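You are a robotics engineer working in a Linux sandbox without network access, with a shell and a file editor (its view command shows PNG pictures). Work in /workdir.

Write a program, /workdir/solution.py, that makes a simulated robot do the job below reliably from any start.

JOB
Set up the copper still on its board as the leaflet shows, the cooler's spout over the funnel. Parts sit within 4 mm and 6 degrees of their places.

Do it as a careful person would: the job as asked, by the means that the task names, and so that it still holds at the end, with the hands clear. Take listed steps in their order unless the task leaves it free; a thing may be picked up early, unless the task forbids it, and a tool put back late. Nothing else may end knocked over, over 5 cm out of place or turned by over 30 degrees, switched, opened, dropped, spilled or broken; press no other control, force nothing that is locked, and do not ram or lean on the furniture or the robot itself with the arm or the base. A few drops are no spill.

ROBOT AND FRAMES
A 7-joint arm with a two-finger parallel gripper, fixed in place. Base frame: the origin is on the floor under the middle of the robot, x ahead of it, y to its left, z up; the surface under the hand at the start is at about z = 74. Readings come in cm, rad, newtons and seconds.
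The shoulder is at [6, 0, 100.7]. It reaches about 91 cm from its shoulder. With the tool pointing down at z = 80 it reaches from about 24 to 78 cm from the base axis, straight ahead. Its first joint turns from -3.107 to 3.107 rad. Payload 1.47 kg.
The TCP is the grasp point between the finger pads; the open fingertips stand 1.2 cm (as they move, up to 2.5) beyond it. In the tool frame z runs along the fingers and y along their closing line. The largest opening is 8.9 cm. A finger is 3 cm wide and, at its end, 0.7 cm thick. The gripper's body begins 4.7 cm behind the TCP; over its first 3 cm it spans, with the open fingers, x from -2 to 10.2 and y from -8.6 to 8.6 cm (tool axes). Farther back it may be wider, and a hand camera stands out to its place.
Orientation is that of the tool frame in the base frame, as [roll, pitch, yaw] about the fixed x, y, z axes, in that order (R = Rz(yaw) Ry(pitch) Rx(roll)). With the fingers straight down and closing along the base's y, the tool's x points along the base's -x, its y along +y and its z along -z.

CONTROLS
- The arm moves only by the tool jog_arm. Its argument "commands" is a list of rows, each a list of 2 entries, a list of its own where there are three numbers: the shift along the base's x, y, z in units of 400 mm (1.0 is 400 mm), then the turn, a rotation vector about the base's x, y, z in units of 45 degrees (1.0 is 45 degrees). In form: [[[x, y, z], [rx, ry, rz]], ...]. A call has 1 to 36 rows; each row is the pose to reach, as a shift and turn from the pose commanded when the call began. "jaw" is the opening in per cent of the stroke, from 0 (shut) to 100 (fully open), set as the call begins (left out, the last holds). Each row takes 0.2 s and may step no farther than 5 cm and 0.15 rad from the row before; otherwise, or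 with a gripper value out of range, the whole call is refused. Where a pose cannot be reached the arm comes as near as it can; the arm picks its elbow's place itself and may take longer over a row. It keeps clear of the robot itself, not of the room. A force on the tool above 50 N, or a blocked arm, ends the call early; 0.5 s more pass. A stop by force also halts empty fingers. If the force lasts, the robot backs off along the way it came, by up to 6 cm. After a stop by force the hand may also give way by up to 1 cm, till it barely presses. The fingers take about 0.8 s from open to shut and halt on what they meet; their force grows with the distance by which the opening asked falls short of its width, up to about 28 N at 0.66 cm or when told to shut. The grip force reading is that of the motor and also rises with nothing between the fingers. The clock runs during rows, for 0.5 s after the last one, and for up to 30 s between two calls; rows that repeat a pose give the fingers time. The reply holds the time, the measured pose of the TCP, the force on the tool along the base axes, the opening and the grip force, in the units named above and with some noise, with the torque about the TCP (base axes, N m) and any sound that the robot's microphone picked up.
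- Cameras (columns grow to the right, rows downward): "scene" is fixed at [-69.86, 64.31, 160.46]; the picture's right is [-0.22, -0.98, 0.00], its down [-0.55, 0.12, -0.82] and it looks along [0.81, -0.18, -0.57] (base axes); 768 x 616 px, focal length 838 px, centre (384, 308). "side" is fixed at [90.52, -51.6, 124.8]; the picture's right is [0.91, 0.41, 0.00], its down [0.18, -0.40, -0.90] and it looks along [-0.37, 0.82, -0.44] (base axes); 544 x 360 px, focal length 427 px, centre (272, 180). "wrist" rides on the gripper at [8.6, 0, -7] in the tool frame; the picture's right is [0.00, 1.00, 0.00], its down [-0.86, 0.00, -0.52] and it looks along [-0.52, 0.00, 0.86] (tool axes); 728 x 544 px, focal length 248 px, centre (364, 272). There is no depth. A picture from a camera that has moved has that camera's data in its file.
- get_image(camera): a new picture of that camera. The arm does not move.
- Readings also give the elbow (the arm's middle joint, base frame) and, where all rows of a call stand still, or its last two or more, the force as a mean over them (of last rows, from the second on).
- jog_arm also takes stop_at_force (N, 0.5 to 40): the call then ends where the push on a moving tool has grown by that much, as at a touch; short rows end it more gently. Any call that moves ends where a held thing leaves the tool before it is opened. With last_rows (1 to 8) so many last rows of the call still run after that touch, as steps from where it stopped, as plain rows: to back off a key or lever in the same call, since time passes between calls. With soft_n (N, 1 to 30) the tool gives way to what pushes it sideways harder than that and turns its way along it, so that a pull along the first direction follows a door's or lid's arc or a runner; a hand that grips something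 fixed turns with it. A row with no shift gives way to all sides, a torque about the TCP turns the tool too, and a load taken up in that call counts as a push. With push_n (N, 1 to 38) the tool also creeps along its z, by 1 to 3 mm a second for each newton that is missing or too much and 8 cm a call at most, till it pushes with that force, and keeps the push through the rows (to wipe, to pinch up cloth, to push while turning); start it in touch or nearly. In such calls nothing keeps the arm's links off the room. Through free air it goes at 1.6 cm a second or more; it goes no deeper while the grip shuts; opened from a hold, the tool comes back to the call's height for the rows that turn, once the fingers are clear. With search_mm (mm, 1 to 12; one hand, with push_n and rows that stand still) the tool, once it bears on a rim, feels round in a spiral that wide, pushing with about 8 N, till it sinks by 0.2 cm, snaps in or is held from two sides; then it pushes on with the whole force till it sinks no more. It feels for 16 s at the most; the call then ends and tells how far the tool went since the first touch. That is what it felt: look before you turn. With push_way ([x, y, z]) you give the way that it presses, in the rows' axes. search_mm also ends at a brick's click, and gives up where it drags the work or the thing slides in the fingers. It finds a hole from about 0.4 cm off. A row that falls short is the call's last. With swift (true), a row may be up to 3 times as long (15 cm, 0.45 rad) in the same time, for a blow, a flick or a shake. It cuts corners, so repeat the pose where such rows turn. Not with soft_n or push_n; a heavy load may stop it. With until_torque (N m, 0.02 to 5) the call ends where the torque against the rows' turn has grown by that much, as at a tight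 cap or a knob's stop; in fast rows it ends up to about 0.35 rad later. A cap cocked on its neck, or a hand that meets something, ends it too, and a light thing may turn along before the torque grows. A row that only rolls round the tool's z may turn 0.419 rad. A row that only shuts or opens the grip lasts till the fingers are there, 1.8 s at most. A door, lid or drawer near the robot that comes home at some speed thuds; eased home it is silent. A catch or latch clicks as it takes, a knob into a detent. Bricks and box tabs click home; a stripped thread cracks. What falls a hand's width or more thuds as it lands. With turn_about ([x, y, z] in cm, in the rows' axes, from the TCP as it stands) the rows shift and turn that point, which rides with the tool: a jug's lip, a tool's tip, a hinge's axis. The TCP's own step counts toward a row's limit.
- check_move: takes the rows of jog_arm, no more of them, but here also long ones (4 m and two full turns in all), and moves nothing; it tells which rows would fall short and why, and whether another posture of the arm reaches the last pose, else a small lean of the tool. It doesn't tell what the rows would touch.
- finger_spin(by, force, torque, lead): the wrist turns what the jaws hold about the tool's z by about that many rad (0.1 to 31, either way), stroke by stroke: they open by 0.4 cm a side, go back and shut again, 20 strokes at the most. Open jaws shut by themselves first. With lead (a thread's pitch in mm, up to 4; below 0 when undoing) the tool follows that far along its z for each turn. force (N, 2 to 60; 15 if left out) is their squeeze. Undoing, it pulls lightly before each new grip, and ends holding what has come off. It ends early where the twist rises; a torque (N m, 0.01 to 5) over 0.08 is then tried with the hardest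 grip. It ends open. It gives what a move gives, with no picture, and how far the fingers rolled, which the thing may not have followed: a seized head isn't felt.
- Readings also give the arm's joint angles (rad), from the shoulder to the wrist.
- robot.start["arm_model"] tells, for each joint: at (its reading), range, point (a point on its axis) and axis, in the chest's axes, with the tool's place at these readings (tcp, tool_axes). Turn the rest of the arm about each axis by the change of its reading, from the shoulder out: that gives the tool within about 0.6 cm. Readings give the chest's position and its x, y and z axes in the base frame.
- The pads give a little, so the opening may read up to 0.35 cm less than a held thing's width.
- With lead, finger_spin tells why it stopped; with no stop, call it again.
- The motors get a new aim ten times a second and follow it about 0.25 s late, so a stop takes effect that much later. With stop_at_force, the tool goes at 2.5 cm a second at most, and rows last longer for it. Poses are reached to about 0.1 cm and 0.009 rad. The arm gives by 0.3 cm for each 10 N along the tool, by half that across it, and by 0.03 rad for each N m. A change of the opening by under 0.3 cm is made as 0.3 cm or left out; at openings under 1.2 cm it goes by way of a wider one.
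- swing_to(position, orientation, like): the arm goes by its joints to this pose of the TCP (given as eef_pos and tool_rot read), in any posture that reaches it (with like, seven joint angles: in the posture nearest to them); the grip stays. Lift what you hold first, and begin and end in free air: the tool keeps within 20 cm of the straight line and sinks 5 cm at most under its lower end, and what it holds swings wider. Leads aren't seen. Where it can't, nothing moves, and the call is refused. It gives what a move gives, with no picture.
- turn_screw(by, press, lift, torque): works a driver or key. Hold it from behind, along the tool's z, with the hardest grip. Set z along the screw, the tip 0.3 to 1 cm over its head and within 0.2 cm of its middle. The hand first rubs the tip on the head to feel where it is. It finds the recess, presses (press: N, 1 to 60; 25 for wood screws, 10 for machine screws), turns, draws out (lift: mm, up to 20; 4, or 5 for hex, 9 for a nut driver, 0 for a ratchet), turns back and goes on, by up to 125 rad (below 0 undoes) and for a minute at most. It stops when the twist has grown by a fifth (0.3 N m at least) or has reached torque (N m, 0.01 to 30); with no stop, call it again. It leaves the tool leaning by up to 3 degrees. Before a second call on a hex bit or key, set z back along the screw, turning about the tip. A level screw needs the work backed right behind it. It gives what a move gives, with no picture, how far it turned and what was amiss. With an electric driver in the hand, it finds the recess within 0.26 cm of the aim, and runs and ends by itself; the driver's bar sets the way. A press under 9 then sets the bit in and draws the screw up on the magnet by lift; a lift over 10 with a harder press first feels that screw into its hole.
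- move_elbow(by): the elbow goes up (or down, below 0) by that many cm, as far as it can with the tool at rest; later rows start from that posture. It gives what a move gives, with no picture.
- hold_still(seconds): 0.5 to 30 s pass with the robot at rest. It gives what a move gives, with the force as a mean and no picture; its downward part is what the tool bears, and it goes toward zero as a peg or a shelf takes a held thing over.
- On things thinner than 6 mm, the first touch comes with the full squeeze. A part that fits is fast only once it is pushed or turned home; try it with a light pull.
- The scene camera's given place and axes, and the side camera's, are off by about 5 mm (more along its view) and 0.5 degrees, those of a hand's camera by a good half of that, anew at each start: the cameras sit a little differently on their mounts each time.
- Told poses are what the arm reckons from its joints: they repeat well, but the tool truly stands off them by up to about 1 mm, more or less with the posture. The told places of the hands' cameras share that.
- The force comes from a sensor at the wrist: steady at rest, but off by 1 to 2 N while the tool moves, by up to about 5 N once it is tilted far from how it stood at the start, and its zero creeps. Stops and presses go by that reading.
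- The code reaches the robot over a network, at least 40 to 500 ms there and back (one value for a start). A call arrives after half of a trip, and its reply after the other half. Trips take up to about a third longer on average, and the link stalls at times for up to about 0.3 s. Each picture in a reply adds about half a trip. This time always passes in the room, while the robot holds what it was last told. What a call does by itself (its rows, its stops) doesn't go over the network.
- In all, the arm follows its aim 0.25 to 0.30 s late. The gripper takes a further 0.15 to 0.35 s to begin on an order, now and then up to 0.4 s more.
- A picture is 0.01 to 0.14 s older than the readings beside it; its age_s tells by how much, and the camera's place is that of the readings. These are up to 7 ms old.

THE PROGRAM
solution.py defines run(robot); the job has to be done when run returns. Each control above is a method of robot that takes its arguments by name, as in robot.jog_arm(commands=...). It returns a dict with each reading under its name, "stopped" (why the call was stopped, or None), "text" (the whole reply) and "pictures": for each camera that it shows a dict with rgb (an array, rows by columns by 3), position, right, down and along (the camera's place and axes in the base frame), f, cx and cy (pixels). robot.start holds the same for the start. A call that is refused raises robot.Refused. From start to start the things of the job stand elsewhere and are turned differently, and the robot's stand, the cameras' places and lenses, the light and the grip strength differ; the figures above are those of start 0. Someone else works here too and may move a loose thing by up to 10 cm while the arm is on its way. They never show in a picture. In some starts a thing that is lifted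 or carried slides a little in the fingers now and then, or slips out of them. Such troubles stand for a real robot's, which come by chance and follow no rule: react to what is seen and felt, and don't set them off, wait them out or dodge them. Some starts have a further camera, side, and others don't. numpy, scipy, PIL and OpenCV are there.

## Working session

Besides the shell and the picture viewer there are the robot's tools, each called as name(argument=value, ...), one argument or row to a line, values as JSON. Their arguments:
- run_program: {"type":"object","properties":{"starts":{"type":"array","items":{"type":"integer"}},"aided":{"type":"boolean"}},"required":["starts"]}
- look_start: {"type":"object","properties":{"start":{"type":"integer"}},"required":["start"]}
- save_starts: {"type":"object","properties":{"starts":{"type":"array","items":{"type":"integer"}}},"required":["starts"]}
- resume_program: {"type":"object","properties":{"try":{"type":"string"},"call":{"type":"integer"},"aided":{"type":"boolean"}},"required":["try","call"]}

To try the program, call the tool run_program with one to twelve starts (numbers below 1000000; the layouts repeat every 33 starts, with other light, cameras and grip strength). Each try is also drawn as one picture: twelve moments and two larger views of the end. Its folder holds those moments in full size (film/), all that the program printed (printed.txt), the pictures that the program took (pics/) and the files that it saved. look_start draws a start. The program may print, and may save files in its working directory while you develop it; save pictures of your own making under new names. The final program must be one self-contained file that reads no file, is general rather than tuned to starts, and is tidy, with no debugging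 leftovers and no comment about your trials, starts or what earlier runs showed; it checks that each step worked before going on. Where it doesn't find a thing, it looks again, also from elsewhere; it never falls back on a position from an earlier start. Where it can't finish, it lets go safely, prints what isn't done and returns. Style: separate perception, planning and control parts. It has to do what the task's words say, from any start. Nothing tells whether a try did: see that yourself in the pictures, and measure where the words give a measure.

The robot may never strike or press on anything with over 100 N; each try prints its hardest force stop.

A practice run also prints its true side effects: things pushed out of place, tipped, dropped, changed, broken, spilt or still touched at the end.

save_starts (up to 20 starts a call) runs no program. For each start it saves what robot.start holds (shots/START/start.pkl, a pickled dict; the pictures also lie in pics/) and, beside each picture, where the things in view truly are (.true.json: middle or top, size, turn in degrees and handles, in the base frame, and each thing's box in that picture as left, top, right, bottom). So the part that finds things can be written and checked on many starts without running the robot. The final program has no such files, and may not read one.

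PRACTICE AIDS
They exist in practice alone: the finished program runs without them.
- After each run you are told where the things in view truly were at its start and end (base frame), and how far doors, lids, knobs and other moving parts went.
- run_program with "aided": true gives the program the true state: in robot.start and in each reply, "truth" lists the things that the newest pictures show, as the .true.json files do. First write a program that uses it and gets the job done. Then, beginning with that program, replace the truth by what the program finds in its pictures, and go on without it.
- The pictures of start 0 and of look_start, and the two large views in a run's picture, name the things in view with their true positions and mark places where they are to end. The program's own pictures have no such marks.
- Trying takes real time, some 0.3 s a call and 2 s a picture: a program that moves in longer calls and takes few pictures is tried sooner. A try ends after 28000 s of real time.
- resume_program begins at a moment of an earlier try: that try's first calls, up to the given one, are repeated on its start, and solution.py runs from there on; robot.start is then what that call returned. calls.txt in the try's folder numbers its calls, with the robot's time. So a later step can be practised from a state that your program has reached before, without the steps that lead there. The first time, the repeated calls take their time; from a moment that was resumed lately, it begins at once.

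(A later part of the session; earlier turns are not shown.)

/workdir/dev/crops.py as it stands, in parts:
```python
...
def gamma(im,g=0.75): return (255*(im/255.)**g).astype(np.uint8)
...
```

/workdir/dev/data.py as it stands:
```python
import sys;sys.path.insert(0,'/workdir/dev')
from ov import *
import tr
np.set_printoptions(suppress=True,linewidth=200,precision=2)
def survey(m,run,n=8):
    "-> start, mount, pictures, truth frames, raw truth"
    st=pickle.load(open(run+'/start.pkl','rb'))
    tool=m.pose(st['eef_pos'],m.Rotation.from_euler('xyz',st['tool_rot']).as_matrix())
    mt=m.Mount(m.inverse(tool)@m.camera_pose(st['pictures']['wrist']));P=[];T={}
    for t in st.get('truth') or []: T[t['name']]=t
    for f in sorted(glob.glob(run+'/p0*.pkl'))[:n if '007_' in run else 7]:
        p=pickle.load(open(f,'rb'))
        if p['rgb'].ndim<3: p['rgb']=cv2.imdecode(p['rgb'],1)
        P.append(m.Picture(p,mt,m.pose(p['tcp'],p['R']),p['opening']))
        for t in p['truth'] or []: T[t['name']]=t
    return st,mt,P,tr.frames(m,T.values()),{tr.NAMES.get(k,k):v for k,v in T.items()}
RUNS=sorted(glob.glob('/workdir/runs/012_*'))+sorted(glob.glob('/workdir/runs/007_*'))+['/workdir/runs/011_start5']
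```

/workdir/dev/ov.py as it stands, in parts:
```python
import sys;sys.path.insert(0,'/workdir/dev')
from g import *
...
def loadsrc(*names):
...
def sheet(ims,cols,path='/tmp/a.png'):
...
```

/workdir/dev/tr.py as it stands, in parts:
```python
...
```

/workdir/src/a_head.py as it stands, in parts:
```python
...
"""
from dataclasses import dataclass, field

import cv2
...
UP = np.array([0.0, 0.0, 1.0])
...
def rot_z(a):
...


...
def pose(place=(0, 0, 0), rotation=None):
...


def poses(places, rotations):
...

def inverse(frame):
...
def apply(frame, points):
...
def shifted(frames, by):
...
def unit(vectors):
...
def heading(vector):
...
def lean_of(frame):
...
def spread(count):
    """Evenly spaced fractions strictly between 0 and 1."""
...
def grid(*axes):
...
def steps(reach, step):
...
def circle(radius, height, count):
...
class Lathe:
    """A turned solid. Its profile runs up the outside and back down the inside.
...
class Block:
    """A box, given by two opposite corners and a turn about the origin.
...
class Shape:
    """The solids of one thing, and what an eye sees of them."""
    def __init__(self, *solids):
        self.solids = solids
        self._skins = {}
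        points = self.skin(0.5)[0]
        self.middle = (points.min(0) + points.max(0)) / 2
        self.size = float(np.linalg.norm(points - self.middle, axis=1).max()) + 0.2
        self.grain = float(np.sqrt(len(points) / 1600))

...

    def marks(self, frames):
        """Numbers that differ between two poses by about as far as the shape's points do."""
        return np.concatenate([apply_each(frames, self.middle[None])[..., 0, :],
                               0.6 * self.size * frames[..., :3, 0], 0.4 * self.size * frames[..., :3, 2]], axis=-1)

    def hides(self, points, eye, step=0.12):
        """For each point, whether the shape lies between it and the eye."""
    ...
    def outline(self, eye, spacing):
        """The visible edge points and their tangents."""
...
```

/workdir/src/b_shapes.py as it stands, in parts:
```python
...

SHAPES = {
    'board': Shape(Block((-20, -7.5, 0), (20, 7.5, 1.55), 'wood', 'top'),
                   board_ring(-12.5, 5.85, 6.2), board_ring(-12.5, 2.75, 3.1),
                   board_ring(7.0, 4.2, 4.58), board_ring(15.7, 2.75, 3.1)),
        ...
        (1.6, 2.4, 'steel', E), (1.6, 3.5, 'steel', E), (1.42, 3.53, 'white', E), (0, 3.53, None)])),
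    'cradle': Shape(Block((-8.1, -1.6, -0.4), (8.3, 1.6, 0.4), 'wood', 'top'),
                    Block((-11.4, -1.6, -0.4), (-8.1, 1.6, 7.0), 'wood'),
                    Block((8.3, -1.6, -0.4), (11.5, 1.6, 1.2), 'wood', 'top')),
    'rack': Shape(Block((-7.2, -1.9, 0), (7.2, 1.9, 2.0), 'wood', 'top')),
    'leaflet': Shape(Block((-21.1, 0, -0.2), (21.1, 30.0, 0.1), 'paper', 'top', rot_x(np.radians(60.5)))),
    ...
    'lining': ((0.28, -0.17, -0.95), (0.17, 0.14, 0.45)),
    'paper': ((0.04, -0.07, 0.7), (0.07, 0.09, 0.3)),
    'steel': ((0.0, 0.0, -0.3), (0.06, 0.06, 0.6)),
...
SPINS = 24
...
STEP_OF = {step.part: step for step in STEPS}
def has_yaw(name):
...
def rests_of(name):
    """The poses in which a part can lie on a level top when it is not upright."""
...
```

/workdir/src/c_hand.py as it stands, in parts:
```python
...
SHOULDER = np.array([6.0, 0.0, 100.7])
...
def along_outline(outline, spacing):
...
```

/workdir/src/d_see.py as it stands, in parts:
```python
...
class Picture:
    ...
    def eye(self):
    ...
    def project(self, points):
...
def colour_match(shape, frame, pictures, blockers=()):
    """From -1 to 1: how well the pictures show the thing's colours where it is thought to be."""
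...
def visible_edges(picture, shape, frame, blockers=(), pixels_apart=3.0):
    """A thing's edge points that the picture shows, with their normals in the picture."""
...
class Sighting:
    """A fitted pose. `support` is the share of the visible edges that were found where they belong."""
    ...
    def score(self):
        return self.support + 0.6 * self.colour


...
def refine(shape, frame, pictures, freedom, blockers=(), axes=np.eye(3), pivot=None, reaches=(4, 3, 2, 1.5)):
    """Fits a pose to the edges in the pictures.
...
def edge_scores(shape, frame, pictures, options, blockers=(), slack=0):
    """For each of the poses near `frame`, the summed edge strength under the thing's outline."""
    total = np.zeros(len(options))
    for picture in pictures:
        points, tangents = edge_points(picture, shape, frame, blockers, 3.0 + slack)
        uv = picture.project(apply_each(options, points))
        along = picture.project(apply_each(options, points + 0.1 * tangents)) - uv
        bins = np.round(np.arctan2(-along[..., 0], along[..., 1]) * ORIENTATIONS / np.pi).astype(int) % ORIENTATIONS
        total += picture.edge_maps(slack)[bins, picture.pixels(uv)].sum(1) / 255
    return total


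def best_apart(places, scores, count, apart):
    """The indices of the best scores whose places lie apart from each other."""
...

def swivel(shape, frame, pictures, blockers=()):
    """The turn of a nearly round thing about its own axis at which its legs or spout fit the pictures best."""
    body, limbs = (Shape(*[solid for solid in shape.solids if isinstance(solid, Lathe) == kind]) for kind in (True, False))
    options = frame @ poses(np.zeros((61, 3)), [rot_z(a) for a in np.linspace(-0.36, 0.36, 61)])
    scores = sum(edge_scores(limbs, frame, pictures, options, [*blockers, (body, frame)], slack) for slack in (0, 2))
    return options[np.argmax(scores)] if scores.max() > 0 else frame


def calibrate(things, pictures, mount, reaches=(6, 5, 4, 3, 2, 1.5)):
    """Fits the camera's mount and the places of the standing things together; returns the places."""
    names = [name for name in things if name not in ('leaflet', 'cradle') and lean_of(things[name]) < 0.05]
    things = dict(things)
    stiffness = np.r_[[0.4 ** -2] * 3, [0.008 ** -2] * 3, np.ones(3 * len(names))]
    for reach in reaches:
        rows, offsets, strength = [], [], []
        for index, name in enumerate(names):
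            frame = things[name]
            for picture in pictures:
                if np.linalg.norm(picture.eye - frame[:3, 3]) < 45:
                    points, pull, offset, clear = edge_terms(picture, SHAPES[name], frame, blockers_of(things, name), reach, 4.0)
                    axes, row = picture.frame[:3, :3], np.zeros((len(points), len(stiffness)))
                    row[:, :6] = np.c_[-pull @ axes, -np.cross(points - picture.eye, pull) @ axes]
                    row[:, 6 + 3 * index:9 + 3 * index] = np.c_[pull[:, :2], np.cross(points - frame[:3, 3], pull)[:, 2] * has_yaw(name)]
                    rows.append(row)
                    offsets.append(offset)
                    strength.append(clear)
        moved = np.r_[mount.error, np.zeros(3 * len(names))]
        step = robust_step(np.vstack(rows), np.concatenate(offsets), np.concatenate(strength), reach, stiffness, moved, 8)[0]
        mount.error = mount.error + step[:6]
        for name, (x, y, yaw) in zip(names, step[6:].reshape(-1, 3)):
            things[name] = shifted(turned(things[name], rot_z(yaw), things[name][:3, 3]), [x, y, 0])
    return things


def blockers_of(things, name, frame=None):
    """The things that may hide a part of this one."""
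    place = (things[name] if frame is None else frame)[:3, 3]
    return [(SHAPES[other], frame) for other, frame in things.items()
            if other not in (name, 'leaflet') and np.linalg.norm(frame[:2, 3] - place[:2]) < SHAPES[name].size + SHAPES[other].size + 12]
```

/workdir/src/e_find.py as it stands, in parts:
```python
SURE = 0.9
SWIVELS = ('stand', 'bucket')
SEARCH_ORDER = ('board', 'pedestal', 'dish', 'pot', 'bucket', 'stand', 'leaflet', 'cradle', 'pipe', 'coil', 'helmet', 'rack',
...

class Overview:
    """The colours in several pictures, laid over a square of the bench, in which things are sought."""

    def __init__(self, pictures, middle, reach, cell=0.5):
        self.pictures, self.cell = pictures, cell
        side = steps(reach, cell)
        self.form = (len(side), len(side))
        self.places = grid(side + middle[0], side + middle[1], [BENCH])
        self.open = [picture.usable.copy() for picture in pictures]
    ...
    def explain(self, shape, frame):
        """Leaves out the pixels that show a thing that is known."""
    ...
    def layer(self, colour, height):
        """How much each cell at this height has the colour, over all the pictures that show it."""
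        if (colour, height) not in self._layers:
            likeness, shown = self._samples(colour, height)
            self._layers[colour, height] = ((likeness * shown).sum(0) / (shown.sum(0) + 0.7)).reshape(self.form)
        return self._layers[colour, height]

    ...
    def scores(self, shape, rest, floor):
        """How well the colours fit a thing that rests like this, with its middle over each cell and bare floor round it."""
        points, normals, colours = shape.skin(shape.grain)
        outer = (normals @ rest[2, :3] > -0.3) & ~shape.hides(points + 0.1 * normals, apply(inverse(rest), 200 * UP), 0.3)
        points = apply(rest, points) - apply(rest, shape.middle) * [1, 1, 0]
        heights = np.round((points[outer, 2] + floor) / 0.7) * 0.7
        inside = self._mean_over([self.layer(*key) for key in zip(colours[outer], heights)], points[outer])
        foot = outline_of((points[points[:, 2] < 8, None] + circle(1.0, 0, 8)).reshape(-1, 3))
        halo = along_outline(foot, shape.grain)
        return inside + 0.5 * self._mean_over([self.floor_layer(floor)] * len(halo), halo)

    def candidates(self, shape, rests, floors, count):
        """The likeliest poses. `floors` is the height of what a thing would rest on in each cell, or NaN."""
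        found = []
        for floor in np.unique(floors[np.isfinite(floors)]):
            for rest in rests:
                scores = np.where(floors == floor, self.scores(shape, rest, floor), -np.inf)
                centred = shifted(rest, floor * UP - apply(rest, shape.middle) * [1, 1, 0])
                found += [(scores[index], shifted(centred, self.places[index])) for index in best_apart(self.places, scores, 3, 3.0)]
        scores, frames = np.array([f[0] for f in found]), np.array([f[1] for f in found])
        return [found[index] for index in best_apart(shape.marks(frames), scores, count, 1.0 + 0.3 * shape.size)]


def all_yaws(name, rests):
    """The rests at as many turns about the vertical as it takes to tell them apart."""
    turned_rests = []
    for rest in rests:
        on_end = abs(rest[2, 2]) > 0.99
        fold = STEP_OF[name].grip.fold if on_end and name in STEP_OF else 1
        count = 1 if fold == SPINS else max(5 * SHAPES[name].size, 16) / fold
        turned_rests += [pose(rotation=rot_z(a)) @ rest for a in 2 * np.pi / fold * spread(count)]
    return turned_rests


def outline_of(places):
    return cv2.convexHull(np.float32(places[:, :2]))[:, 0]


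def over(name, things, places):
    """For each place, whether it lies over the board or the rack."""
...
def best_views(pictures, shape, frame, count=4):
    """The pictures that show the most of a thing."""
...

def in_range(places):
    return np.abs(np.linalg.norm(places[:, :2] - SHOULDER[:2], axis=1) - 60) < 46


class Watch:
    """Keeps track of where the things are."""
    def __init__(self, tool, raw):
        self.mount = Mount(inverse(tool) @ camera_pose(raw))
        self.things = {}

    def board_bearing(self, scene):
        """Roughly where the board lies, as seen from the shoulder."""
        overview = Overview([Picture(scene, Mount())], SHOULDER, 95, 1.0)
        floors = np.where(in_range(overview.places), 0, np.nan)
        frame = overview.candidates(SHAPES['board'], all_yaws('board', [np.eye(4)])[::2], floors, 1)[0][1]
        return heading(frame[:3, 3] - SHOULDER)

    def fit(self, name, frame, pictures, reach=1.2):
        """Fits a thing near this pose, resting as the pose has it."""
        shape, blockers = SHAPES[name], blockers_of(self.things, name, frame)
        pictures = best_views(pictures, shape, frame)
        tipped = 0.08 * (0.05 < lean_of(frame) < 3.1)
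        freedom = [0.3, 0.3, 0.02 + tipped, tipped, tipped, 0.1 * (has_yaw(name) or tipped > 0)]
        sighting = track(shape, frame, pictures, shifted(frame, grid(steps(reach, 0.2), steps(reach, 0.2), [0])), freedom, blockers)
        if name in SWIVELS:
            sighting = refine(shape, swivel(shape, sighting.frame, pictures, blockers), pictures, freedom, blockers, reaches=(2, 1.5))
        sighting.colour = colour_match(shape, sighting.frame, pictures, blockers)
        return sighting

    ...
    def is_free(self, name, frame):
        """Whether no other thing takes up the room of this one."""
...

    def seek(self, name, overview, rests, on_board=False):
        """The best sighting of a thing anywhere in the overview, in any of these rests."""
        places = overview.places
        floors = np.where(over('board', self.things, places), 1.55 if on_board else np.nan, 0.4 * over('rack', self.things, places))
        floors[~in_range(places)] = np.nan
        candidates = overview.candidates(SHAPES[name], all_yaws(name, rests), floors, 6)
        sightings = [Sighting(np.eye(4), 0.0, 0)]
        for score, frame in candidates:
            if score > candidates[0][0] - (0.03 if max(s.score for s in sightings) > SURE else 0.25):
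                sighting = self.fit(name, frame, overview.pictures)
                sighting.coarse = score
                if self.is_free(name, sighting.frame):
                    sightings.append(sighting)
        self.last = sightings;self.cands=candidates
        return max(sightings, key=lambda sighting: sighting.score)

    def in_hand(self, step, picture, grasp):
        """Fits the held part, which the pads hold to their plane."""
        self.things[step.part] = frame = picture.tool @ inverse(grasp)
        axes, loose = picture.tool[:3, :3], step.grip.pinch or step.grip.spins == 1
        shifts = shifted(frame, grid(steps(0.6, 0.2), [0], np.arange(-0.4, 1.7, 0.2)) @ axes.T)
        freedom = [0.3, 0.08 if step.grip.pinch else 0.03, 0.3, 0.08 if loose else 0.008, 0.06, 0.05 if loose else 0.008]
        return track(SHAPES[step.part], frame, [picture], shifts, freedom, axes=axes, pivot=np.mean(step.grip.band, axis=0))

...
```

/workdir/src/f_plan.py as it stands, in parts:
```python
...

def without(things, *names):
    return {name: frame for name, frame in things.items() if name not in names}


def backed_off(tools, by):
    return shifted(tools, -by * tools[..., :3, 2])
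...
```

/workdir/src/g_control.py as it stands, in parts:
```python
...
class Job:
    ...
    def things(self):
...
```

View /tmp/012_start67.png

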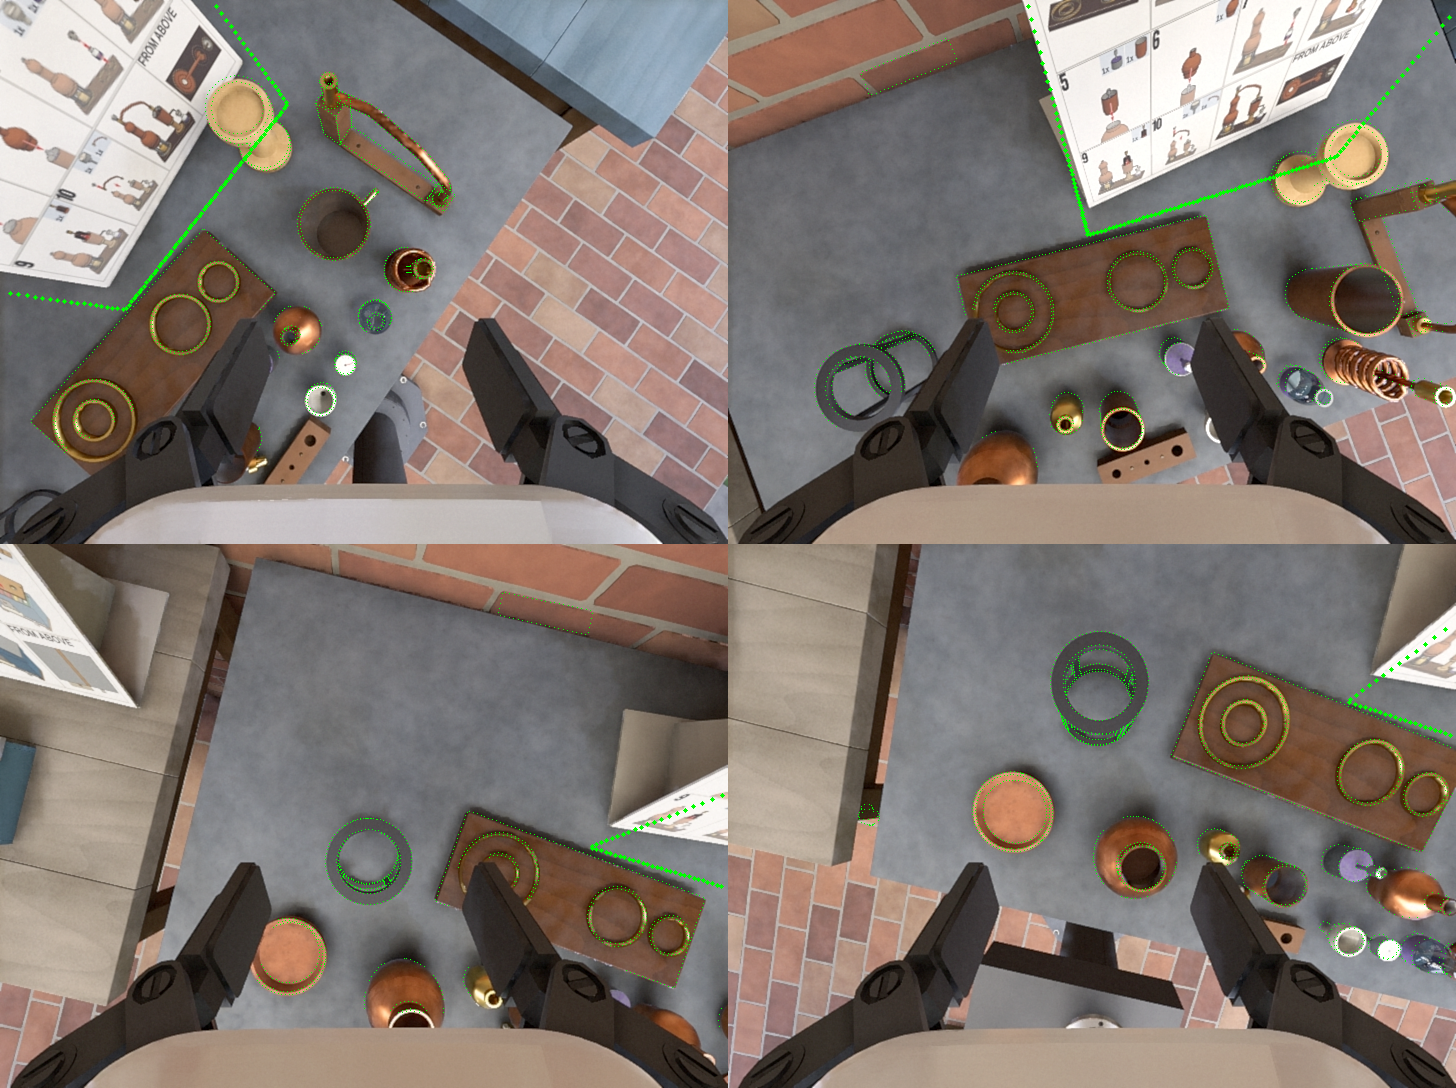

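```bash
cd /workdir; python3 - <<'E'
s=open('src/b_shapes.py').read()
s=s.replace("""(8.3, 1.6, 0.4), 'wood'""","""(8.3, 1.6, 0.4), 'oak'""").replace("""(-8.1, 1.6, 7.0), 'wood'""","""(-8.1, 1.6, 7.0), 'oak'""").replace("""(11.5, 1.6, 1.2), 'wood'""","""(11.5, 1.6, 1.2), 'oak'""")
s=s.replace("""Shape(Block((-7.2, -1.9, 0), (7.2, 1.9, 2.0), 'wood', 'top')),""","""Shape(Block((-7.2, -1.9, 0), (7.2, 1.9, 2.0), 'oak', 'top'), rack_hole(-4.8, 0.7), rack_hole(0, 0.42), rack_hole(4.8, 0.9)),""")
s=s.replace("""

SHAPES = {""","""

def rack_hole(along, radius):
    return Lathe([(0, 1.9, None), (radius, 1.9, None), (radius, 2.0, None, E), (0, 2.0, None)], at=(along, 0, 0), outlined=False)


SHAPES = {""")
s=s.replace("""    'paper': (""","""    'oak': ((0.4, -0.38, -0.15), (0.06, 0.09, 0.38)),
    'paper': (""")
open('src/b_shapes.py','w').write(s)
s=open('src/e_find.py').read()
s=s.replace("(shown.sum(0) + 0.7)","(shown.sum(0) + 1.0)")
s=s.replace("outer = (normals @ rest[2, :3] > -0.3) & ~shape.hides(points + 0.1 * normals, apply(inverse(rest), 200 * UP), 0.3)",
"outer = (normals @ rest[2, :3] > -0.3) & (points @ rest[2, :3] < 12)\n        outer[outer] = ~shape.hides((points + 0.1 * normals)[outer], apply(inverse(rest), 200 * UP), 0.3)")
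s=s.replace("""def in_range(places):
    return np.abs(np.linalg.norm(places[:, :2] - SHOULDER[:2], axis=1) - 60) < 46""","""def in_range(places, beyond):
    distance = np.linalg.norm(places[:, :2] - SHOULDER[:2], axis=1)
    return (distance > 14) & (distance < 91 + beyond)""")
s=s.replace("in_range(overview.places)","in_range(overview.places, 0)").replace("in_range(places)]","in_range(places, 0.6 * SHAPES[name].size)]")
s=s.replace("""shifted(frame, grid(steps(reach, 0.2), steps(reach, 0.2), [0])), freedom""","""shifted(frame, grid(*[steps(reach, reach / 7)] * 2, [0])), freedom""")
s=s.replace("""                sighting = self.fit(name, frame, overview.pictures)
""","""                sighting = self.fit(name, frame, overview.pictures, max(1.2, 0.13 * SHAPES[name].size))
""")
s=s.replace("""            sighting = refine(shape, swivel(shape, sighting.frame, pictures, blockers), pictures""","""            sighting = refine(shape, swivel(shape, sighting.frame, pictures, SWIVELS[name], blockers), pictures""")
s=s.replace("SWIVELS = ('stand', 'bucket')","SWIVELS = {'stand': np.pi / 4, 'bucket': np.pi}")
open('src/e_find.py','w').write(s)
s=open('src/d_see.py').read()
a=s.index("def swivel(");b=s.index("def calibrate(")
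s=s[:a]+'''def swivel(shape, frame, pictures, reach, blockers=()):
    """The turn of a nearly round thing about its own axis at which its legs or spout fit the pictures best."""
    body, limbs = shape.body_and_limbs
    turns = poses(np.zeros((17, 3)), [rot_z(a) for a in np.linspace(-0.14, 0.14, 17)])
    best = (0, frame)
    for angle in steps(reach, 0.28):
        base = frame @ pose(rotation=rot_z(angle))
        scores = sum(edge_scores(limbs, base, pictures, base @ turns, [*blockers, (body, frame)], slack) for slack in (0, 2))
        scores *= 1.5 + colour_match(limbs, base @ turns[np.argmax(scores)], pictures, [(body, frame)])
        best = max(best, (scores.max(), base @ turns[np.argmax(scores)]), key=lambda option: option[0])
    return best[1]


'''+s[b:]
open('src/d_see.py','w').write(s)
s=open('src/a_head.py').read()
s=s.replace('''    def marks(self''','''    @cached_property
    def body_and_limbs(self):
        """The round solids and the others, as two shapes."""
        return [Shape(*[solid for solid in self.solids if isinstance(solid, Lathe) == kind]) for kind in (True, False)]

    def marks(self''').replace("from dataclasses import dataclass, field","from dataclasses import dataclass\nfrom functools import cached_property")
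s=s.replace("self.grain = float(np.sqrt(len(points) / 1600))","self.grain = max(float(np.sqrt(len(points) / 1600)), 0.24)")
open('src/a_head.py','w').write(s)
E
cd dev; (OMP_NUM_THREADS=1 python3 t2.py 012_start67 012_start72 012_start78 > /tmp/o1 2>&1 &  OMP_NUM_THREADS=1 python3 t2.py 012_start83 012_start9 > /tmp/o2 2>&1; wait); cat /tmp/o1 /tmp/o2 | cut -c1-110 | awk '/012_|mount/ || $3<0.95 || /bucket|wick|rack|leaflet|Error/'
```

```text
012_start67
  pot         1s 0.76 s0.44 c0.54 k0.57 e0.5 l0 | 0.47 s0.17 c0.50 k0.68 e57.1 l0   far 0.68
  bucket      2s 1.09 s0.64 c0.76 k0.72 e0.1 l0   far 
  stand       22s 0.73 s0.53 c0.33 k0.51 e0.3 l0 | 0.72 s0.52 c0.32 k0.53 e0.3 l0   far 0.3
  leaflet     2s 1.04 s0.62 c0.70 k0.62 eNone l0   far 0.57
  cradle      3s 0.79 s0.52 c0.45 k0.54 e0.4 l0 | 0.65 s0.47 c0.31 k0.43 e0.3 l0   far 0.3
  pipe        0s 0.80 s0.57 c0.39 k0.00 e0.3 l0   far 0.3
 mount [-0.15  0.05  0.34] [-0.2   0.15  0.07]
  coil        2s 0.89 s0.66 c0.39 k0.75 e0.1 l0 | 0.40 s0.25 c0.26 k0.68 e19.3 l0   far 0.68
  rack        2s 0.70 s0.49 c0.34 k0.65 eNone l0 | 0.67 s0.46 c0.34 k0.65 eNone l0   far 0.19
  wick        3s 0.52 s0.24 c0.47 k0.65 e57.2 l180 | 0.51 s0.26 c0.41 k0.57 e57.2 l122   far 
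 mount [-0.11  0.09  0.37] [-0.11  0.09  0.06]
012_start72
  board       6s 0.80 s0.44 c0.59 k0.79 e0.1 l0 | 0.54 s0.25 c0.49 k0.81 e3.7 l0   far 0.1
  pot         1s 0.40 s0.16 c0.41 k0.67 e57.1 l0 | 0.34 s0.18 c0.26 k0.56 e56.1 l0   far 
  bucket      4s 0.21 s0.10 c0.18 k0.37 e65.8 l0 | 0.16 s0.13 c0.05 k0.38 e58.3 l0   far 0.39
  stand       19s 0.73 s0.56 c0.27 k0.54 e0.6 l0 | 0.72 s0.55 c0.28 k0.55 e0.6 l0   far 0.4
  leaflet     2s 0.96 s0.56 c0.67 k0.59 eNone l0 | 0.62 s0.30 c0.54 k0.58 eNone l0   far 0.55
  cradle      2s 0.65 s0.46 c0.31 k0.48 e0.9 l0 | 0.50 s0.42 c0.13 k0.29 e0.9 l0   far 0.24
  pipe        0s 0.79 s0.61 c0.29 k0.00 e0.7 l0   far 0.24
 mount [ 0.21 -0.18 -0.14] [0.1  0.33 0.17]
  coil        1s 0.93 s0.70 c0.38 k0.78 e0.2 l0 | 0.33 s0.22 c0.18 k0.75 e21.4 l0   far 0.75
  helmet      0s 0.92 s0.55 c0.60 k0.79 e0.1 l0   far 0.5
  rack        3s 0.37 s0.44 c-0.13 k0.39 eNone l0 | 0.36 s0.43 c-0.13 k0.39 eNone l0   far 0.2
  basket      1s 0.92 s0.56 c0.61 k0.55 e0.2 l0   far 0.54
  funnel      2s 0.15 s0.21 c-0.10 k0.43 e13.3 l56 | 0.13 s0.13 c-0.00 k0.47 e13.6 l61   far 
  wick        3s 0.72 s0.45 c0.45 k0.59 e0.2 l0 | 0.59 s0.36 c0.38 k0.61 e0.3 l180   far 0.59
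 mount [ 0.2  -0.34 -0.18] [0.07 0.44 0.2 ]
012_start78
  bucket      2s 1.14 s0.69 c0.75 k0.63 e0.3 l0 | 1.14 s0.69 c0.75 k0.64 e0.3 l0   far 
  leaflet     2s 0.93 s0.62 c0.51 k0.59 eNone l0   far 0.46
  cradle      1s 0.92 s0.64 c0.47 k0.47 e0.4 l0   far 0.26
  pipe        0s 0.85 s0.66 c0.31 k0.00 e0.4 l0   far 0.26
 mount [-0.48  0.02  0.1 ] [-0.17  0.19  0.27]
  rack        2s 0.96 s0.53 c0.72 k0.66 eNone l0 | 0.85 s0.43 c0.71 k0.66 eNone l0   far 
  wick        3s 0.59 s0.26 c0.56 k0.65 e0.7 l180 | 0.49 s0.20 c0.48 k0.68 e21.0 l180   far 0.74
 mount [-0.48  0.03  0.1 ] [-0.15  0.2   0.24]
012_start83
  pot         1s 0.88 s0.52 c0.59 k0.47 e0.1 l0 | 0.52 s0.20 c0.53 k0.54 e63.9 l0   far 0.7
  bucket      1s 0.97 s0.59 c0.64 k0.64 e0.3 l0   far 
  stand       4s 0.89 s0.63 c0.43 k0.59 e0.3 l0   far 0.32
  leaflet     1s 1.05 s0.63 c0.70 k0.74 eNone l0   far 0.66
  cradle      4s 0.75 s0.52 c0.39 k0.43 e0.3 l0 | 0.54 s0.38 c0.27 k0.24 e96.8 l0   far 0.24
  pipe        0s 0.78 s0.57 c0.36 k0.00 e0.3 l0   far 0.24
 mount [-0.09 -0.18 -0.37] [ 0.04  0.08 -0.07]
  coil        1s 0.90 s0.61 c0.48 k0.54 e0.2 l0 | 0.37 s0.25 c0.20 k0.71 e37.1 l0   far 0.71
  rack        2s 0.71 s0.46 c0.42 k0.71 eNone l0 | 0.66 s0.41 c0.41 k0.71 eNone l0   far 0.19
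  funnel      1s 0.86 s0.59 c0.45 k0.77 e0.1 l68 | 0.47 s0.27 c0.35 k0.77 e0.8 l66   far 
  wick        3s 0.80 s0.57 c0.37 k0.64 e0.1 l0 | 0.70 s0.44 c0.42 k0.68 e0.2 l180   far 0.54
 mount [-0.07 -0.16 -0.37] [ 0.08  0.03 -0.07]
012_start92
  board       9s 0.73 s0.38 c0.58 k0.73 e0.1 l0 | 0.47 s0.22 c0.42 k0.69 e3.1 l0   far 0.13
  pedestal    1s 0.73 s0.40 c0.56 k0.48 e0.8 l0 | 0.33 s0.17 c0.26 k0.28 e1.9 l0   far 
  dish        1s 0.58 s0.40 c0.29 k0.39 e1.0 l0 | 0.43 s0.36 c0.12 k0.14 e2.2 l0   far 0.17
  pot         1s 0.31 s0.15 c0.27 k0.48 e49.7 l0 | 0.11 s0.11 c0.01 k0.42 e61.3 l0   far 0.42
  bucket      4s 0.32 s0.16 c0.28 k0.50 e27.0 l0 | 0.31 s0.14 c0.27 k0.52 e27.1 l0   far 0.42
  stand       22s 0.44 s0.36 c0.14 k0.39 e0.3 l0 | 0.43 s0.36 c0.12 k0.40 e0.3 l0   far 0.22
  leaflet     2s 0.94 s0.55 c0.64 k0.49 eNone l0 | 0.85 s0.48 c0.60 k0.49 eNone l0   far 0.39
  cradle      5s 0.32 s0.35 c-0.05 k0.26 e0.6 l0 | 0.08 s0.21 c-0.21 k0.17 e2.6 l0   far 0.19
  pipe        1s 0.44 s0.43 c0.01 k0.00 e0.4 l0   far 0.19
 mount [-0.07  0.17 -1.01] [-0.4   0.06  0.39]
  coil        2s 0.75 s0.60 c0.25 k0.69 e0.1 l0 | 0.32 s0.21 c0.18 k0.71 e15.2 l0   far 0.71
  helmet      1s 0.89 s0.53 c0.60 k0.73 e0.1 l0 | 0.17 s0.20 c-0.04 k0.50 e21.2 l0   far 0.5
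  rack        2s 0.59 s0.45 c0.24 k0.50 eNone l0 | 0.56 s0.41 c0.25 k0.50 eNone l0   far 0.16
  column      1s 0.88 s0.52 c0.59 k0.69 e0.2 l0 | 0.32 s0.12 c0.34 k0.53 e22.6 l0   far 0.53
  burner      0s 0.87 s0.56 c0.51 k0.74 e0.2 l0   far 0.34
  basket      2s 0.87 s0.50 c0.62 k0.49 e0.0 l0 | 0.06 s0.30 c-0.40 k0.48 e9.5 l0   far 0.48
  thermometer 1s 0.62 s0.50 c0.19 k0.60 e0.1 l0 | 0.19 s0.14 c0.08 k0.59 e47.2 l0   far 0.59
  flask       1s 0.84 s0.55 c0.48 k0.59 e0.3 l0   far 0.44
  wick        3s 0.43 s0.16 c0.46 k0.48 e29.6 l122 | 0.43 s0.21 c0.36 k0.50 e36.5 l180   far 0.5
 mount [ 0.08  0.17 -1.01] [-0.27  0.09  0.34]
012_start98
  bucket      2s 1.06 s0.63 c0.72 k0.70 e0.1 l0   far 
  leaflet     1s 1.25 s0.81 c0.73 k0.68 eNone l0   far 0.61
  cradle      1s 0.93 s0.65 c0.48 k0.49 e0.1 l0   far 0.23
  pipe        0s 0.85 s0.61 c0.39 k0.00 e0.2 l0   far 0.23
 mount [0.05 0.06 0.05] [-0.09  0.07 -0.2 ]
  coil        1s 0.82 s0.57 c0.42 k0.78 e0.0 l0 | 0.39 s0.26 c0.22 k0.79 e21.7 l0   far 0.79
  helmet      0s 0.92 s0.53 c0.64 k0.77 e0.1 l0   far 0.53
  rack        2s 0.63 s0.42 c0.34 k0.56 eNone l0 | 0.62 s0.44 c0.31 k0.56 eNone l0   far 0.21
  burner      0s 0.93 s0.54 c0.65 k0.78 e0.0 l0   far 0.42
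  basket      0s 0.92 s0.54 c0.64 k0.56 e0.0 l0   far 0.51
  wick        4s 0.96 s0.62 c0.56 k0.73 e0.1 l0 | 0.43 s0.14 c0.49 k0.70 e29.9 l180   far 0.7
 mount [0.08 0.09 0.09] [-0.02  0.03 -0.12]
```

```bash
cd /workdir; python3 - <<'E'
s=open('src/d_see.py').read()
s=s.replace('''    """For each of the poses near `frame`, the summed edge strength under the thing's outline."""
    total = np.zeros(len(options))''','''    """For each of the poses near `frame`, the mean edge strength under the thing's outline."""
    total, count = np.zeros(len(options)), 10''')
s=s.replace('''.sum(1) / 255
    return total
''','''.sum(1) / 255
        count += len(points)
    return total / count
''')
s=s.replace("self.support + 0.6 * self.colour","self.support + 0.3 * self.colour")
s=s.replace('''        scores *= 1.5 + colour_match(limbs, base @ turns[np.argmax(scores)], pictures, [(body, frame)])
''','''        scores += 0.5 * colour_match(limbs, base @ turns[np.argmax(scores)], pictures, [(body, frame)])
''')
open('src/d_see.py','w').write(s)

s=open('src/e_find.py').read()
a=s.index("    def candidates(");b=s.index("def all_yaws(")
s=s[:a]+'''    def bench_outline(self):
        """The outline of all that looks like bare bench."""
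        grey = np.uint8(self.layer('bench', 0) > 0.25)
        grey = cv2.morphologyEx(grey, cv2.MORPH_OPEN, np.ones((round(3 / self.cell),) * 2, np.uint8))
        labels = cv2.connectedComponents(cv2.dilate(grey, np.ones((round(12 / self.cell),) * 2, np.uint8)))[1].ravel()
        largest = 1 + np.argmax(np.bincount(labels, minlength=2)[1:])
        return outline_of(self.places[(labels == largest) & (grey.ravel() > 0)])

    def spots(self, shape, rests, floors, count):
        """The likeliest spots, each with its score and with the poses there, the likeliest first.

        `floors` is the height of what a thing would rest on in each cell, or NaN.
        """
        scores = np.full((len(rests), len(floors)), -np.inf, np.float32)
        for floor in np.unique(floors[np.isfinite(floors)]):
            for row, rest in zip(scores, rests):
                row[floors == floor] = self.scores(shape, rest, floor)[floors == floor]
        for index in best_apart(self.places, scores.max(0), count, 1.5 + 0.5 * shape.size):
            near = np.flatnonzero(np.linalg.norm(self.places - self.places[index], axis=1) < 1.6)
            cells, best = near[scores[:, near].argmax(1)], scores[:, near].max(1)
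            yield best.max(), [shifted(rests[k], self.places[cells[k]] + floors[cells[k]] * UP - apply(rests[k], shape.middle) * [1, 1, 0])
                               for k in np.argsort(-best) if best[k] > best.max() - 0.45 / np.sqrt(shape.size)]


'''+s[b:]
s=s.replace('''def outline_of(''','''def depth_in(outline, places):
    """For each place, how far it lies inside a convex outline."""
    sides = unit(np.roll(outline, -1, 0) - outline)
    offsets = places[:, None, :2] - outline
    return (sides[:, 0] * offsets[..., 1] - sides[:, 1] * offsets[..., 0]).min(1)


def outline_of(''')
s=s.replace("fold = STEP_OF[name].grip.fold if on_end and name in STEP_OF else 1\n        count = 1 if fold == SPINS else max(5 * SHAPES[name].size, 16) / fold\n        turned_rests += [pose(rotation=rot_z(a)) @ rest for a in 2 * np.pi / fold * spread(count)]",
"count = 1 if on_end and (name in SWIVELS or not has_yaw(name)) else max(5 * SHAPES[name].size, 16)\n        turned_rests += [pose(rotation=rot_z(a)) @ rest for a in 2 * np.pi * spread(count)]")
s=s.replace("""        self.things = {}

    def board""","""        self.things = {}
        self.bench = None

    def board""")
s=s.replace("""        floors = np.where(in_range(overview.places, 0), 0, np.nan)
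        frame = overview.candidates(SHAPES['board'], all_yaws('board', [np.eye(4)])[::2], floors, 1)[0][1]
        return heading(frame[:3, 3] - SHOULDER)""","""        floors = np.where(in_range(overview.places, 0), 0, np.nan)
        _, frames = next(overview.spots(SHAPES['board'], all_yaws('board', [np.eye(4)])[::2], floors, 1))
        return heading(frames[0][:3, 3] - SHOULDER)""")
a=s.index("    def seek(");b=s.index("    def in_hand(")
s=s[:a]+'''    def _fits_at(self, name, frames, pictures):
        """Fits the few poses at one spot whose outlines the pictures show best."""
        shape = SHAPES[name]
        reach = max(1.2, 0.13 * shape.size)
        if len(frames) > 3:
            pictures, shifts = best_views(pictures, shape, frames[0]), grid(*[steps(reach, reach / 4)] * 2, [0])
            frames = sorted(frames[:60], key=lambda frame: -edge_scores(shape, frame, pictures, shifted(frame, shifts), slack=1).max())
        return [self.fit(name, frame, pictures, reach) for frame in frames[:3]]

    def seek(self, name, overview, rests, on_board):
        """The best sighting of a thing anywhere in the overview, in any of these rests."""
        shape, places = SHAPES[name], overview.places
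        floors = np.where(over('board', self.things, places), 1.55 if on_board else np.nan, 0.4 * over('rack', self.things, places))
        floors[~in_range(places, 0.6 * shape.size) | (depth_in(self.bench, places) < -3)] = np.nan
        best, top = Sighting(np.eye(4), 0.0, 0), -1
        self.last = []
        for score, frames in overview.spots(shape, all_yaws(name, rests), floors, 5):
            top = max(top, score)
            if score < top - (0.05 if best.score > SURE else 0.3):
                break
            for sighting in self._fits_at(name, frames, overview.pictures):
                sighting.coarse = score;self.last.append(sighting)
                if sighting.score > best.score and self.is_free(name, sighting.frame):
                    best = sighting
        return best

    def find(self, names, pictures, middle, reach, any_way=False, on_board=False):
        """Seeks these things round a place and notes those that it finds: upright, or resting in any way."""
        overview = Overview(pictures, middle, reach, 0.5 if min(SHAPES[name].size for name in names) < 5 else 1.0)
        for name in names:
            self.things.pop(name, None)
        for name, frame in without(self.things, 'board', 'rack').items():
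            overview.explain(SHAPES[name], frame)
        for name in names:
            rests = [pose(0.4 * UP * (name == 'cradle'))] * (name != 'pipe') + (rests_of(name) if any_way and name in STEP_OF else [])
            sightings = [self.seek(name, overview, rests, on_board)] if rests else []
            if name == 'pipe' and 'cradle' in self.things:
                sightings.append(self.fit(name, self.things['cradle'], pictures))
            best = max(sightings, key=lambda sighting: sighting.score, default=None)
            self.log(name, best)
            if best and best.score > (LIKELY if any_way or name not in STEP_OF else SURE):
                self.things[name] = best.frame
                if name not in ('board', 'rack', 'cradle'):
                    overview.explain(SHAPES[name], best.frame)

    @property
    def missing(self):
        return [name for group in SEARCH_ORDER for name in group if name not in self.things]

    def find_all(self, pictures, middle):
        """Finds the things, the plainest first, and with them how the camera sits."""
        self.bench = Overview(pictures, middle, 75, 1.0).bench_outline()
        for group in SEARCH_ORDER:
            self.find(group, pictures, middle, 66)
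            if 'board' in self.things:
                self.things = calibrate(self.things, pictures, self.mount)
        if self.missing:
            self.find(self.missing, pictures, middle, 66, any_way=True)

'''+s[b:]
a=s.index("SURE =");b=s.index("class Overview")
s=s[:a]+'''SURE = 0.68
LIKELY = 0.47
SWIVELS = {'stand': np.pi / 4, 'bucket': np.pi}
SEARCH_ORDER = (('board', 'leaflet', 'pedestal', 'dish'), ('pot', 'bucket', 'stand', 'cradle', 'pipe'),
                ('helmet', 'coil', 'column', 'burner', 'basket', 'flask', 'rack', 'funnel', 'thermometer', 'wick'))


'''+s[b:]
open('src/e_find.py','w').write(s)
s=open('src/f_plan.py').read()
w='''def without(things, *names):
    return {name: frame for name, frame in things.items() if name not in names}


'''
s=s.replace(w,'');open('src/f_plan.py','w').write(s)
s=open('src/d_see.py').read()
s=s.replace("def blockers_of(",w+"def blockers_of(");open('src/d_see.py','w').write(s)
E
cat > dev/t2.py <<'E'
from data import *
import time
m=loadsrc('a_head','b_shapes','c_hand','d_see','e_find')
def derr(n,f,T):
    if n=='cradle': n='pipe'
    if n not in T: return -1
    t=T[n];return round(float(np.linalg.norm(m.apply(f,[2.3*(n=='bucket'),0,t['size'][2]/2])-t['centre'])),1)
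V='-v' in sys.argv
def log(w,n,b):
    global t
    L=sorted(getattr(w,'last',[]),key=lambda x:-x.score);w.last=[]
    if b is None: print('  ',n,'none');return
    e=derr(n,b.frame,T);rival=[x for x in L if np.linalg.norm(m.apply(x.frame,m.SHAPES[n].middle)-m.apply(b.frame,m.SHAPES[n].middle))>3][:1]
    if V or b.score<(m.SURE if n in m.STEP_OF else .55) or e>.6 or m.lean_of(b.frame)>.1 or (rival and rival[0].score>.42) or time.time()-t>15:
        print('  %-11s %.0fs'%(n,time.time()-t),' | '.join('%.2f s%.2f c%.2f k%.2f e%s l%.0f'%(x.score,x.support,x.colour,getattr(x,'coarse',0),derr(n,x.frame,T),np.degrees(m.lean_of(x.frame))) for x in [b]+[x for x in L if x is not b][:1]+rival))
    t=time.time()
m.Watch.log=log
for r in RUNS:
    if not any(a in r for a in sys.argv[1:]): continue
    st,mt,P,F,T=survey(m,r);t0=t=time.time();print(r[-11:])
    w=m.Watch(np.eye(4),st['pictures']['wrist']);w.mount=mt
    az=m.heading(F['board'][:3,3]-m.SHOULDER);mid=m.SHOULDER+55*np.array([np.cos(az),np.sin(az),0])
    w.find_all(P,mid)
    print(' ->','%.0fs'%(time.time()-t0),'missing',w.missing,'bad',{n:derr(n,f,T) for n,f in w.things.items() if derr(n,f,T)>.35},mt.error[:3],flush=True)
    ims=[]
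    for p in P[:6]:
        im=gamma(p.rgb,.8).copy()
        for n,f in w.things.items():
            for u,v in p.project(m.visible_edges(p,m.SHAPES[n],f)[0]): cv2.circle(im,(int(u),int(v)),int(n=='leaflet')*2,(0,255,0),-1)
        for u,v in p.project(np.c_[m.along_outline(w.bench,1),0*m.along_outline(w.bench,1)[:,0]+74]).clip(-9,999): cv2.circle(im,(int(u),int(v)),1,(255,255,0),-1)
        ims.append(im)
    sheet(ims[:4],2,'/tmp/%s.png'%r.split('/')[-1])
E
cd dev; (OMP_NUM_THREADS=1 python3 t2.py 012_start67 012_start72 012_start78 > /tmp/o1 2>&1 &  OMP_NUM_THREADS=1 python3 t2.py 012_start83 012_start9 > /tmp/o2 2>&1; wait); cat /tmp/o1 /tmp/o2
```

```text
012_start67
  pot         2s 0.65 s0.48 c0.58 k0.58 e0.4 l0 | 0.29 s0.16 c0.44 k0.65 e57.0 l0 | 0.29 s0.16 c0.44 k0.65 e57.0 l0
  stand       22s 0.57 s0.49 c0.26 k0.51 e0.0 l0 | 0.00 s0.18 c-0.58 k0.29 e67.1 l0 | 0.00 s0.18 c-0.58 k0.29 e67.1 l0
  cradle      11s 0.67 s0.55 c0.40 k0.52 e0.1 l0 | 0.64 s0.52 c0.40 k0.52 e0.1 l0 | 0.48 s0.31 c0.56 k0.24 e97.3 l0
  thermometer 1s 0.66 s0.45 c0.70 k0.87 e0.1 l0 | 0.12 s0.10 c0.04 k0.59 e13.4 l0 | 0.12 s0.10 c0.04 k0.59 e13.4 l0
  wick        1s 0.33 s0.35 c-0.06 k0.45 e15.7 l0 | 0.15 s0.18 c-0.08 k0.59 e55.9 l0 | 0.15 s0.18 c-0.08 k0.59 e55.9 l0
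  wick        6s 0.46 s0.35 c0.38 k0.49 e10.3 l91 | 0.42 s0.25 c0.55 k0.64 e57.6 l122 | 0.42 s0.25 c0.55 k0.64 e57.6 l122
 -> 91s missing ['wick'] bad {'pedestal': 0.5} [-0.14  0.09  0.37]
012_start72
  rack        10s 0.54 s0.58 c-0.12 k0.33 e-1 l0 | 0.46 s0.50 c-0.12 k0.33 e-1 l0 | 0.43 s0.38 c0.15 k0.18 e-1 l0
 -> 43s missing [] bad {'pedestal': 0.7} [ 0.19 -0.33 -0.2 ]
012_start78
  board       9s 0.84 s0.65 c0.63 k0.79 e0.0 l0 | 0.48 s0.34 c0.47 k0.79 e3.2 l0 | 0.48 s0.34 c0.47 k0.79 e3.2 l0
  leaflet     2s 0.89 s0.71 c0.58 k0.56 e-1 l0 | 0.84 s0.66 c0.58 k0.56 e-1 l0 | 0.45 s0.39 c0.19 k0.56 e-1 l0
  funnel      1s 1.07 s0.89 c0.60 k0.86 e0.0 l0 | 0.43 s0.25 c0.62 k0.83 e48.6 l0 | 0.43 s0.25 c0.62 k0.83 e48.6 l0
  wick        2s 0.34 s0.28 c0.20 k0.38 e0.8 l0 | 0.26 s0.24 c0.10 k0.45 e16.8 l0 | 0.26 s0.24 c0.10 k0.45 e16.8 l0
  wick        11s 0.65 s0.49 c0.54 k0.67 e0.1 l89 | 0.52 s0.38 c0.46 k0.67 e0.0 l69 | 0.46 s0.34 c0.42 k0.50 e4.7 l93
 -> 45s missing [] bad {'pedestal': 0.4} [-0.48  0.03  0.11]
012_start83
  funnel      1s 0.30 s0.22 c0.27 k0.68 e0.8 l0 | 0.29 s0.26 c0.11 k0.58 e23.7 l0 | 0.29 s0.26 c0.11 k0.58 e23.7 l0
  funnel      5s 0.77 s0.64 c0.45 k0.78 e0.2 l68 | 0.44 s0.34 c0.33 k0.78 e0.5 l66
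 -> 38s missing [] bad {} [-0.09 -0.13 -0.39]
012_start92
  pedestal    1s 0.57 s0.40 c0.56 k0.60 e0.8 l0
  dish        1s 0.46 s0.37 c0.30 k0.34 e0.9 l0 | 0.23 s0.20 c0.11 k0.08 e3.2 l0 | -0.07 s0.20 c-0.90 k0.09 e88.8 l0
  pot         2s 0.59 s0.48 c0.38 k0.50 e0.3 l0 | 0.21 s0.12 c0.30 k0.57 e49.8 l0 | 0.21 s0.12 c0.30 k0.57 e49.8 l0
  bucket      4s 0.53 s0.35 c0.59 k0.40 e0.5 l0 | 0.15 s0.14 c0.05 k0.46 e52.4 l0 | 0.15 s0.14 c0.05 k0.46 e52.4 l0
  stand       3s 0.50 s0.44 c0.21 k0.50 e0.3 l0
  cradle      11s 0.35 s0.39 c-0.13 k0.23 e1.0 l0 | 0.35 s0.39 c-0.13 k0.23 e0.9 l0 | 0.06 s0.24 c-0.61 k0.14 e109.4 l0
   pipe none
  helmet      2s 0.55 s0.39 c0.56 k0.73 e0.4 l0 | 0.38 s0.15 c0.76 k0.70 e12.5 l0 | 0.38 s0.15 c0.76 k0.70 e12.5 l0
  coil        3s 0.48 s0.41 c0.24 k0.62 e0.8 l0 | 0.33 s0.12 c0.67 k0.69 e15.3 l0 | 0.33 s0.12 c0.67 k0.69 e15.3 l0
  column      2s 0.62 s0.46 c0.53 k0.68 e0.3 l0 | 0.31 s0.15 c0.55 k0.42 e32.6 l0 | 0.31 s0.15 c0.55 k0.42 e32.6 l0
  burner      1s 0.54 s0.42 c0.38 k0.63 e0.3 l0 | 0.47 s0.25 c0.74 k0.42 e66.5 l0 | 0.47 s0.25 c0.74 k0.42 e66.5 l0
  basket      1s 0.02 s0.09 c-0.26 k0.47 e45.9 l0 | 0.01 s0.15 c-0.47 k0.48 e45.0 l0 | 0.01 s0.15 c-0.47 k0.48 e45.0 l0
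  flask       0s 0.51 s0.39 c0.37 k0.52 e0.5 l0
  rack        7s 0.34 s0.34 c-0.00 k0.46 e-1 l0 | 0.31 s0.31 c0.02 k0.46 e-1 l0 | 0.21 s0.22 c-0.01 k0.28 e-1 l0
  funnel      0s 0.68 s0.55 c0.41 k0.84 e0.2 l0
  thermometer 0s 0.58 s0.45 c0.46 k0.83 e12.8 l0 | 0.49 s0.39 c0.35 k0.75 e12.6 l0 | 0.14 s0.10 c0.15 k0.66 e39.9 l0
  wick        0s 0.36 s0.31 c0.15 k0.49 e0.5 l0 | 0.22 s0.16 c0.19 k0.46 e59.2 l0 | 0.22 s0.16 c0.19 k0.46 e59.2 l0
  pedestal    3s 0.76 s0.56 c0.67 k0.75 e0.7 l0 | 0.74 s0.53 c0.67 k0.75 e0.7 l180
  dish        1s 0.77 s0.60 c0.55 k0.43 e0.7 l180 | 0.64 s0.50 c0.46 k0.43 e0.3 l0
  pot         7s 0.42 s0.32 c0.33 k0.56 e50.3 l128 | 0.41 s0.32 c0.29 k0.56 e50.2 l129 | 0.15 s0.27 c-0.40 k0.61 e67.0 l69
  bucket      12s 0.38 s0.24 c0.45 k0.61 e0.4 l180 | 0.35 s0.22 c0.45 k0.61 e3.2 l86 | 0.35 s0.22 c0.45 k0.61 e3.2 l86
  stand       54s 0.50 s0.44 c0.21 k0.59 e0.3 l0 | 0.35 s0.31 c0.14 k0.59 e0.3 l180 | 0.03 s0.26 c-0.79 k0.40 e68.2 l89
  cradle      11s 0.33 s0.38 c-0.14 k0.29 e0.9 l0 | 0.23 s0.30 c-0.25 k0.29 e1.2 l0 | 0.07 s0.27 c-0.67 k0.14 e112.6 l0
  pipe        14s 0.35 s0.21 c0.49 k0.53 e31.2 l90 | 0.34 s0.18 c0.52 k0.53 e33.1 l92 | 0.27 s0.19 c0.28 k0.53 e25.5 l91
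  helmet      8s 0.55 s0.38 c0.56 k0.79 e0.4 l0 | 0.50 s0.34 c0.52 k0.79 e1.4 l125 | 0.40 s0.19 c0.73 k0.76 e12.3 l123
  coil        4s 0.40 s0.19 c0.70 k0.88 e17.2 l94 | 0.38 s0.17 c0.68 k0.88 e16.5 l100 | 0.22 s0.17 c0.16 k0.88 e76.2 l180
  column      6s 0.62 s0.46 c0.53 k0.68 e0.3 l0 | 0.50 s0.42 c0.24 k0.53 e34.3 l180 | 0.50 s0.42 c0.24 k0.53 e34.3 l180
  burner      5s 0.54 s0.42 c0.38 k0.63 e0.3 l0 | 0.45 s0.32 c0.45 k0.50 e32.7 l95 | 0.45 s0.32 c0.45 k0.50 e32.7 l95
  basket      6s 0.38 s0.29 c0.30 k0.76 e9.1 l115 | 0.37 s0.30 c0.23 k0.76 e10.2 l180 | 0.24 s0.16 c0.27 k0.78 e43.2 l116
  flask       7s 0.51 s0.40 c0.37 k0.52 e0.5 l0 | 0.26 s0.30 c-0.13 k0.52 e1.0 l93 | 0.22 s0.50 c-0.94 k0.32 e24.6 l180
  rack        7s 0.34 s0.34 c-0.00 k0.46 e-1 l0 | 0.32 s0.31 c0.02 k0.46 e-1 l0 | 0.22 s0.21 c0.00 k0.28 e-1 l0
  funnel      1s 0.68 s0.55 c0.41 k0.86 e0.2 l0 | 0.36 s0.34 c0.07 k0.86 e2.1 l57
  thermometer 4s 0.49 s0.44 c0.14 k0.78 e0.3 l0 | 0.40 s0.26 c0.45 k0.75 e11.7 l65 | 0.40 s0.26 c0.45 k0.75 e11.7 l65
  wick        4s 0.36 s0.34 c0.04 k0.64 e0.5 l0 | 0.30 s0.27 c0.09 k0.57 e53.1 l123 | 0.30 s0.27 c0.09 k0.57 e53.1 l123
 -> 203s missing ['pot', 'bucket', 'cradle', 'pipe', 'coil', 'basket', 'rack', 'wick'] bad {'pedestal': 0.7, 'dish': 0.7, 'helmet': 0.4, 'flask': 0.5} [-0.    0.15 -0.93]
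012_start98
  board       7s 0.79 s0.58 c0.71 k0.79 e0.1 l0 | 0.45 s0.29 c0.52 k0.79 e2.9 l0 | 0.45 s0.29 c0.52 k0.79 e2.9 l0
  pipe        0s 0.63 s0.50 c0.43 k0.00 e0.1 l0
  pipe        21s 0.72 s0.58 c0.44 k0.00 e0.0 l0 | 0.35 s0.25 c0.35 k0.43 e47.0 l92 | 0.35 s0.25 c0.35 k0.43 e47.0 l92
 -> 48s missing [] bad {} [0.09 0.09 0.08]
```

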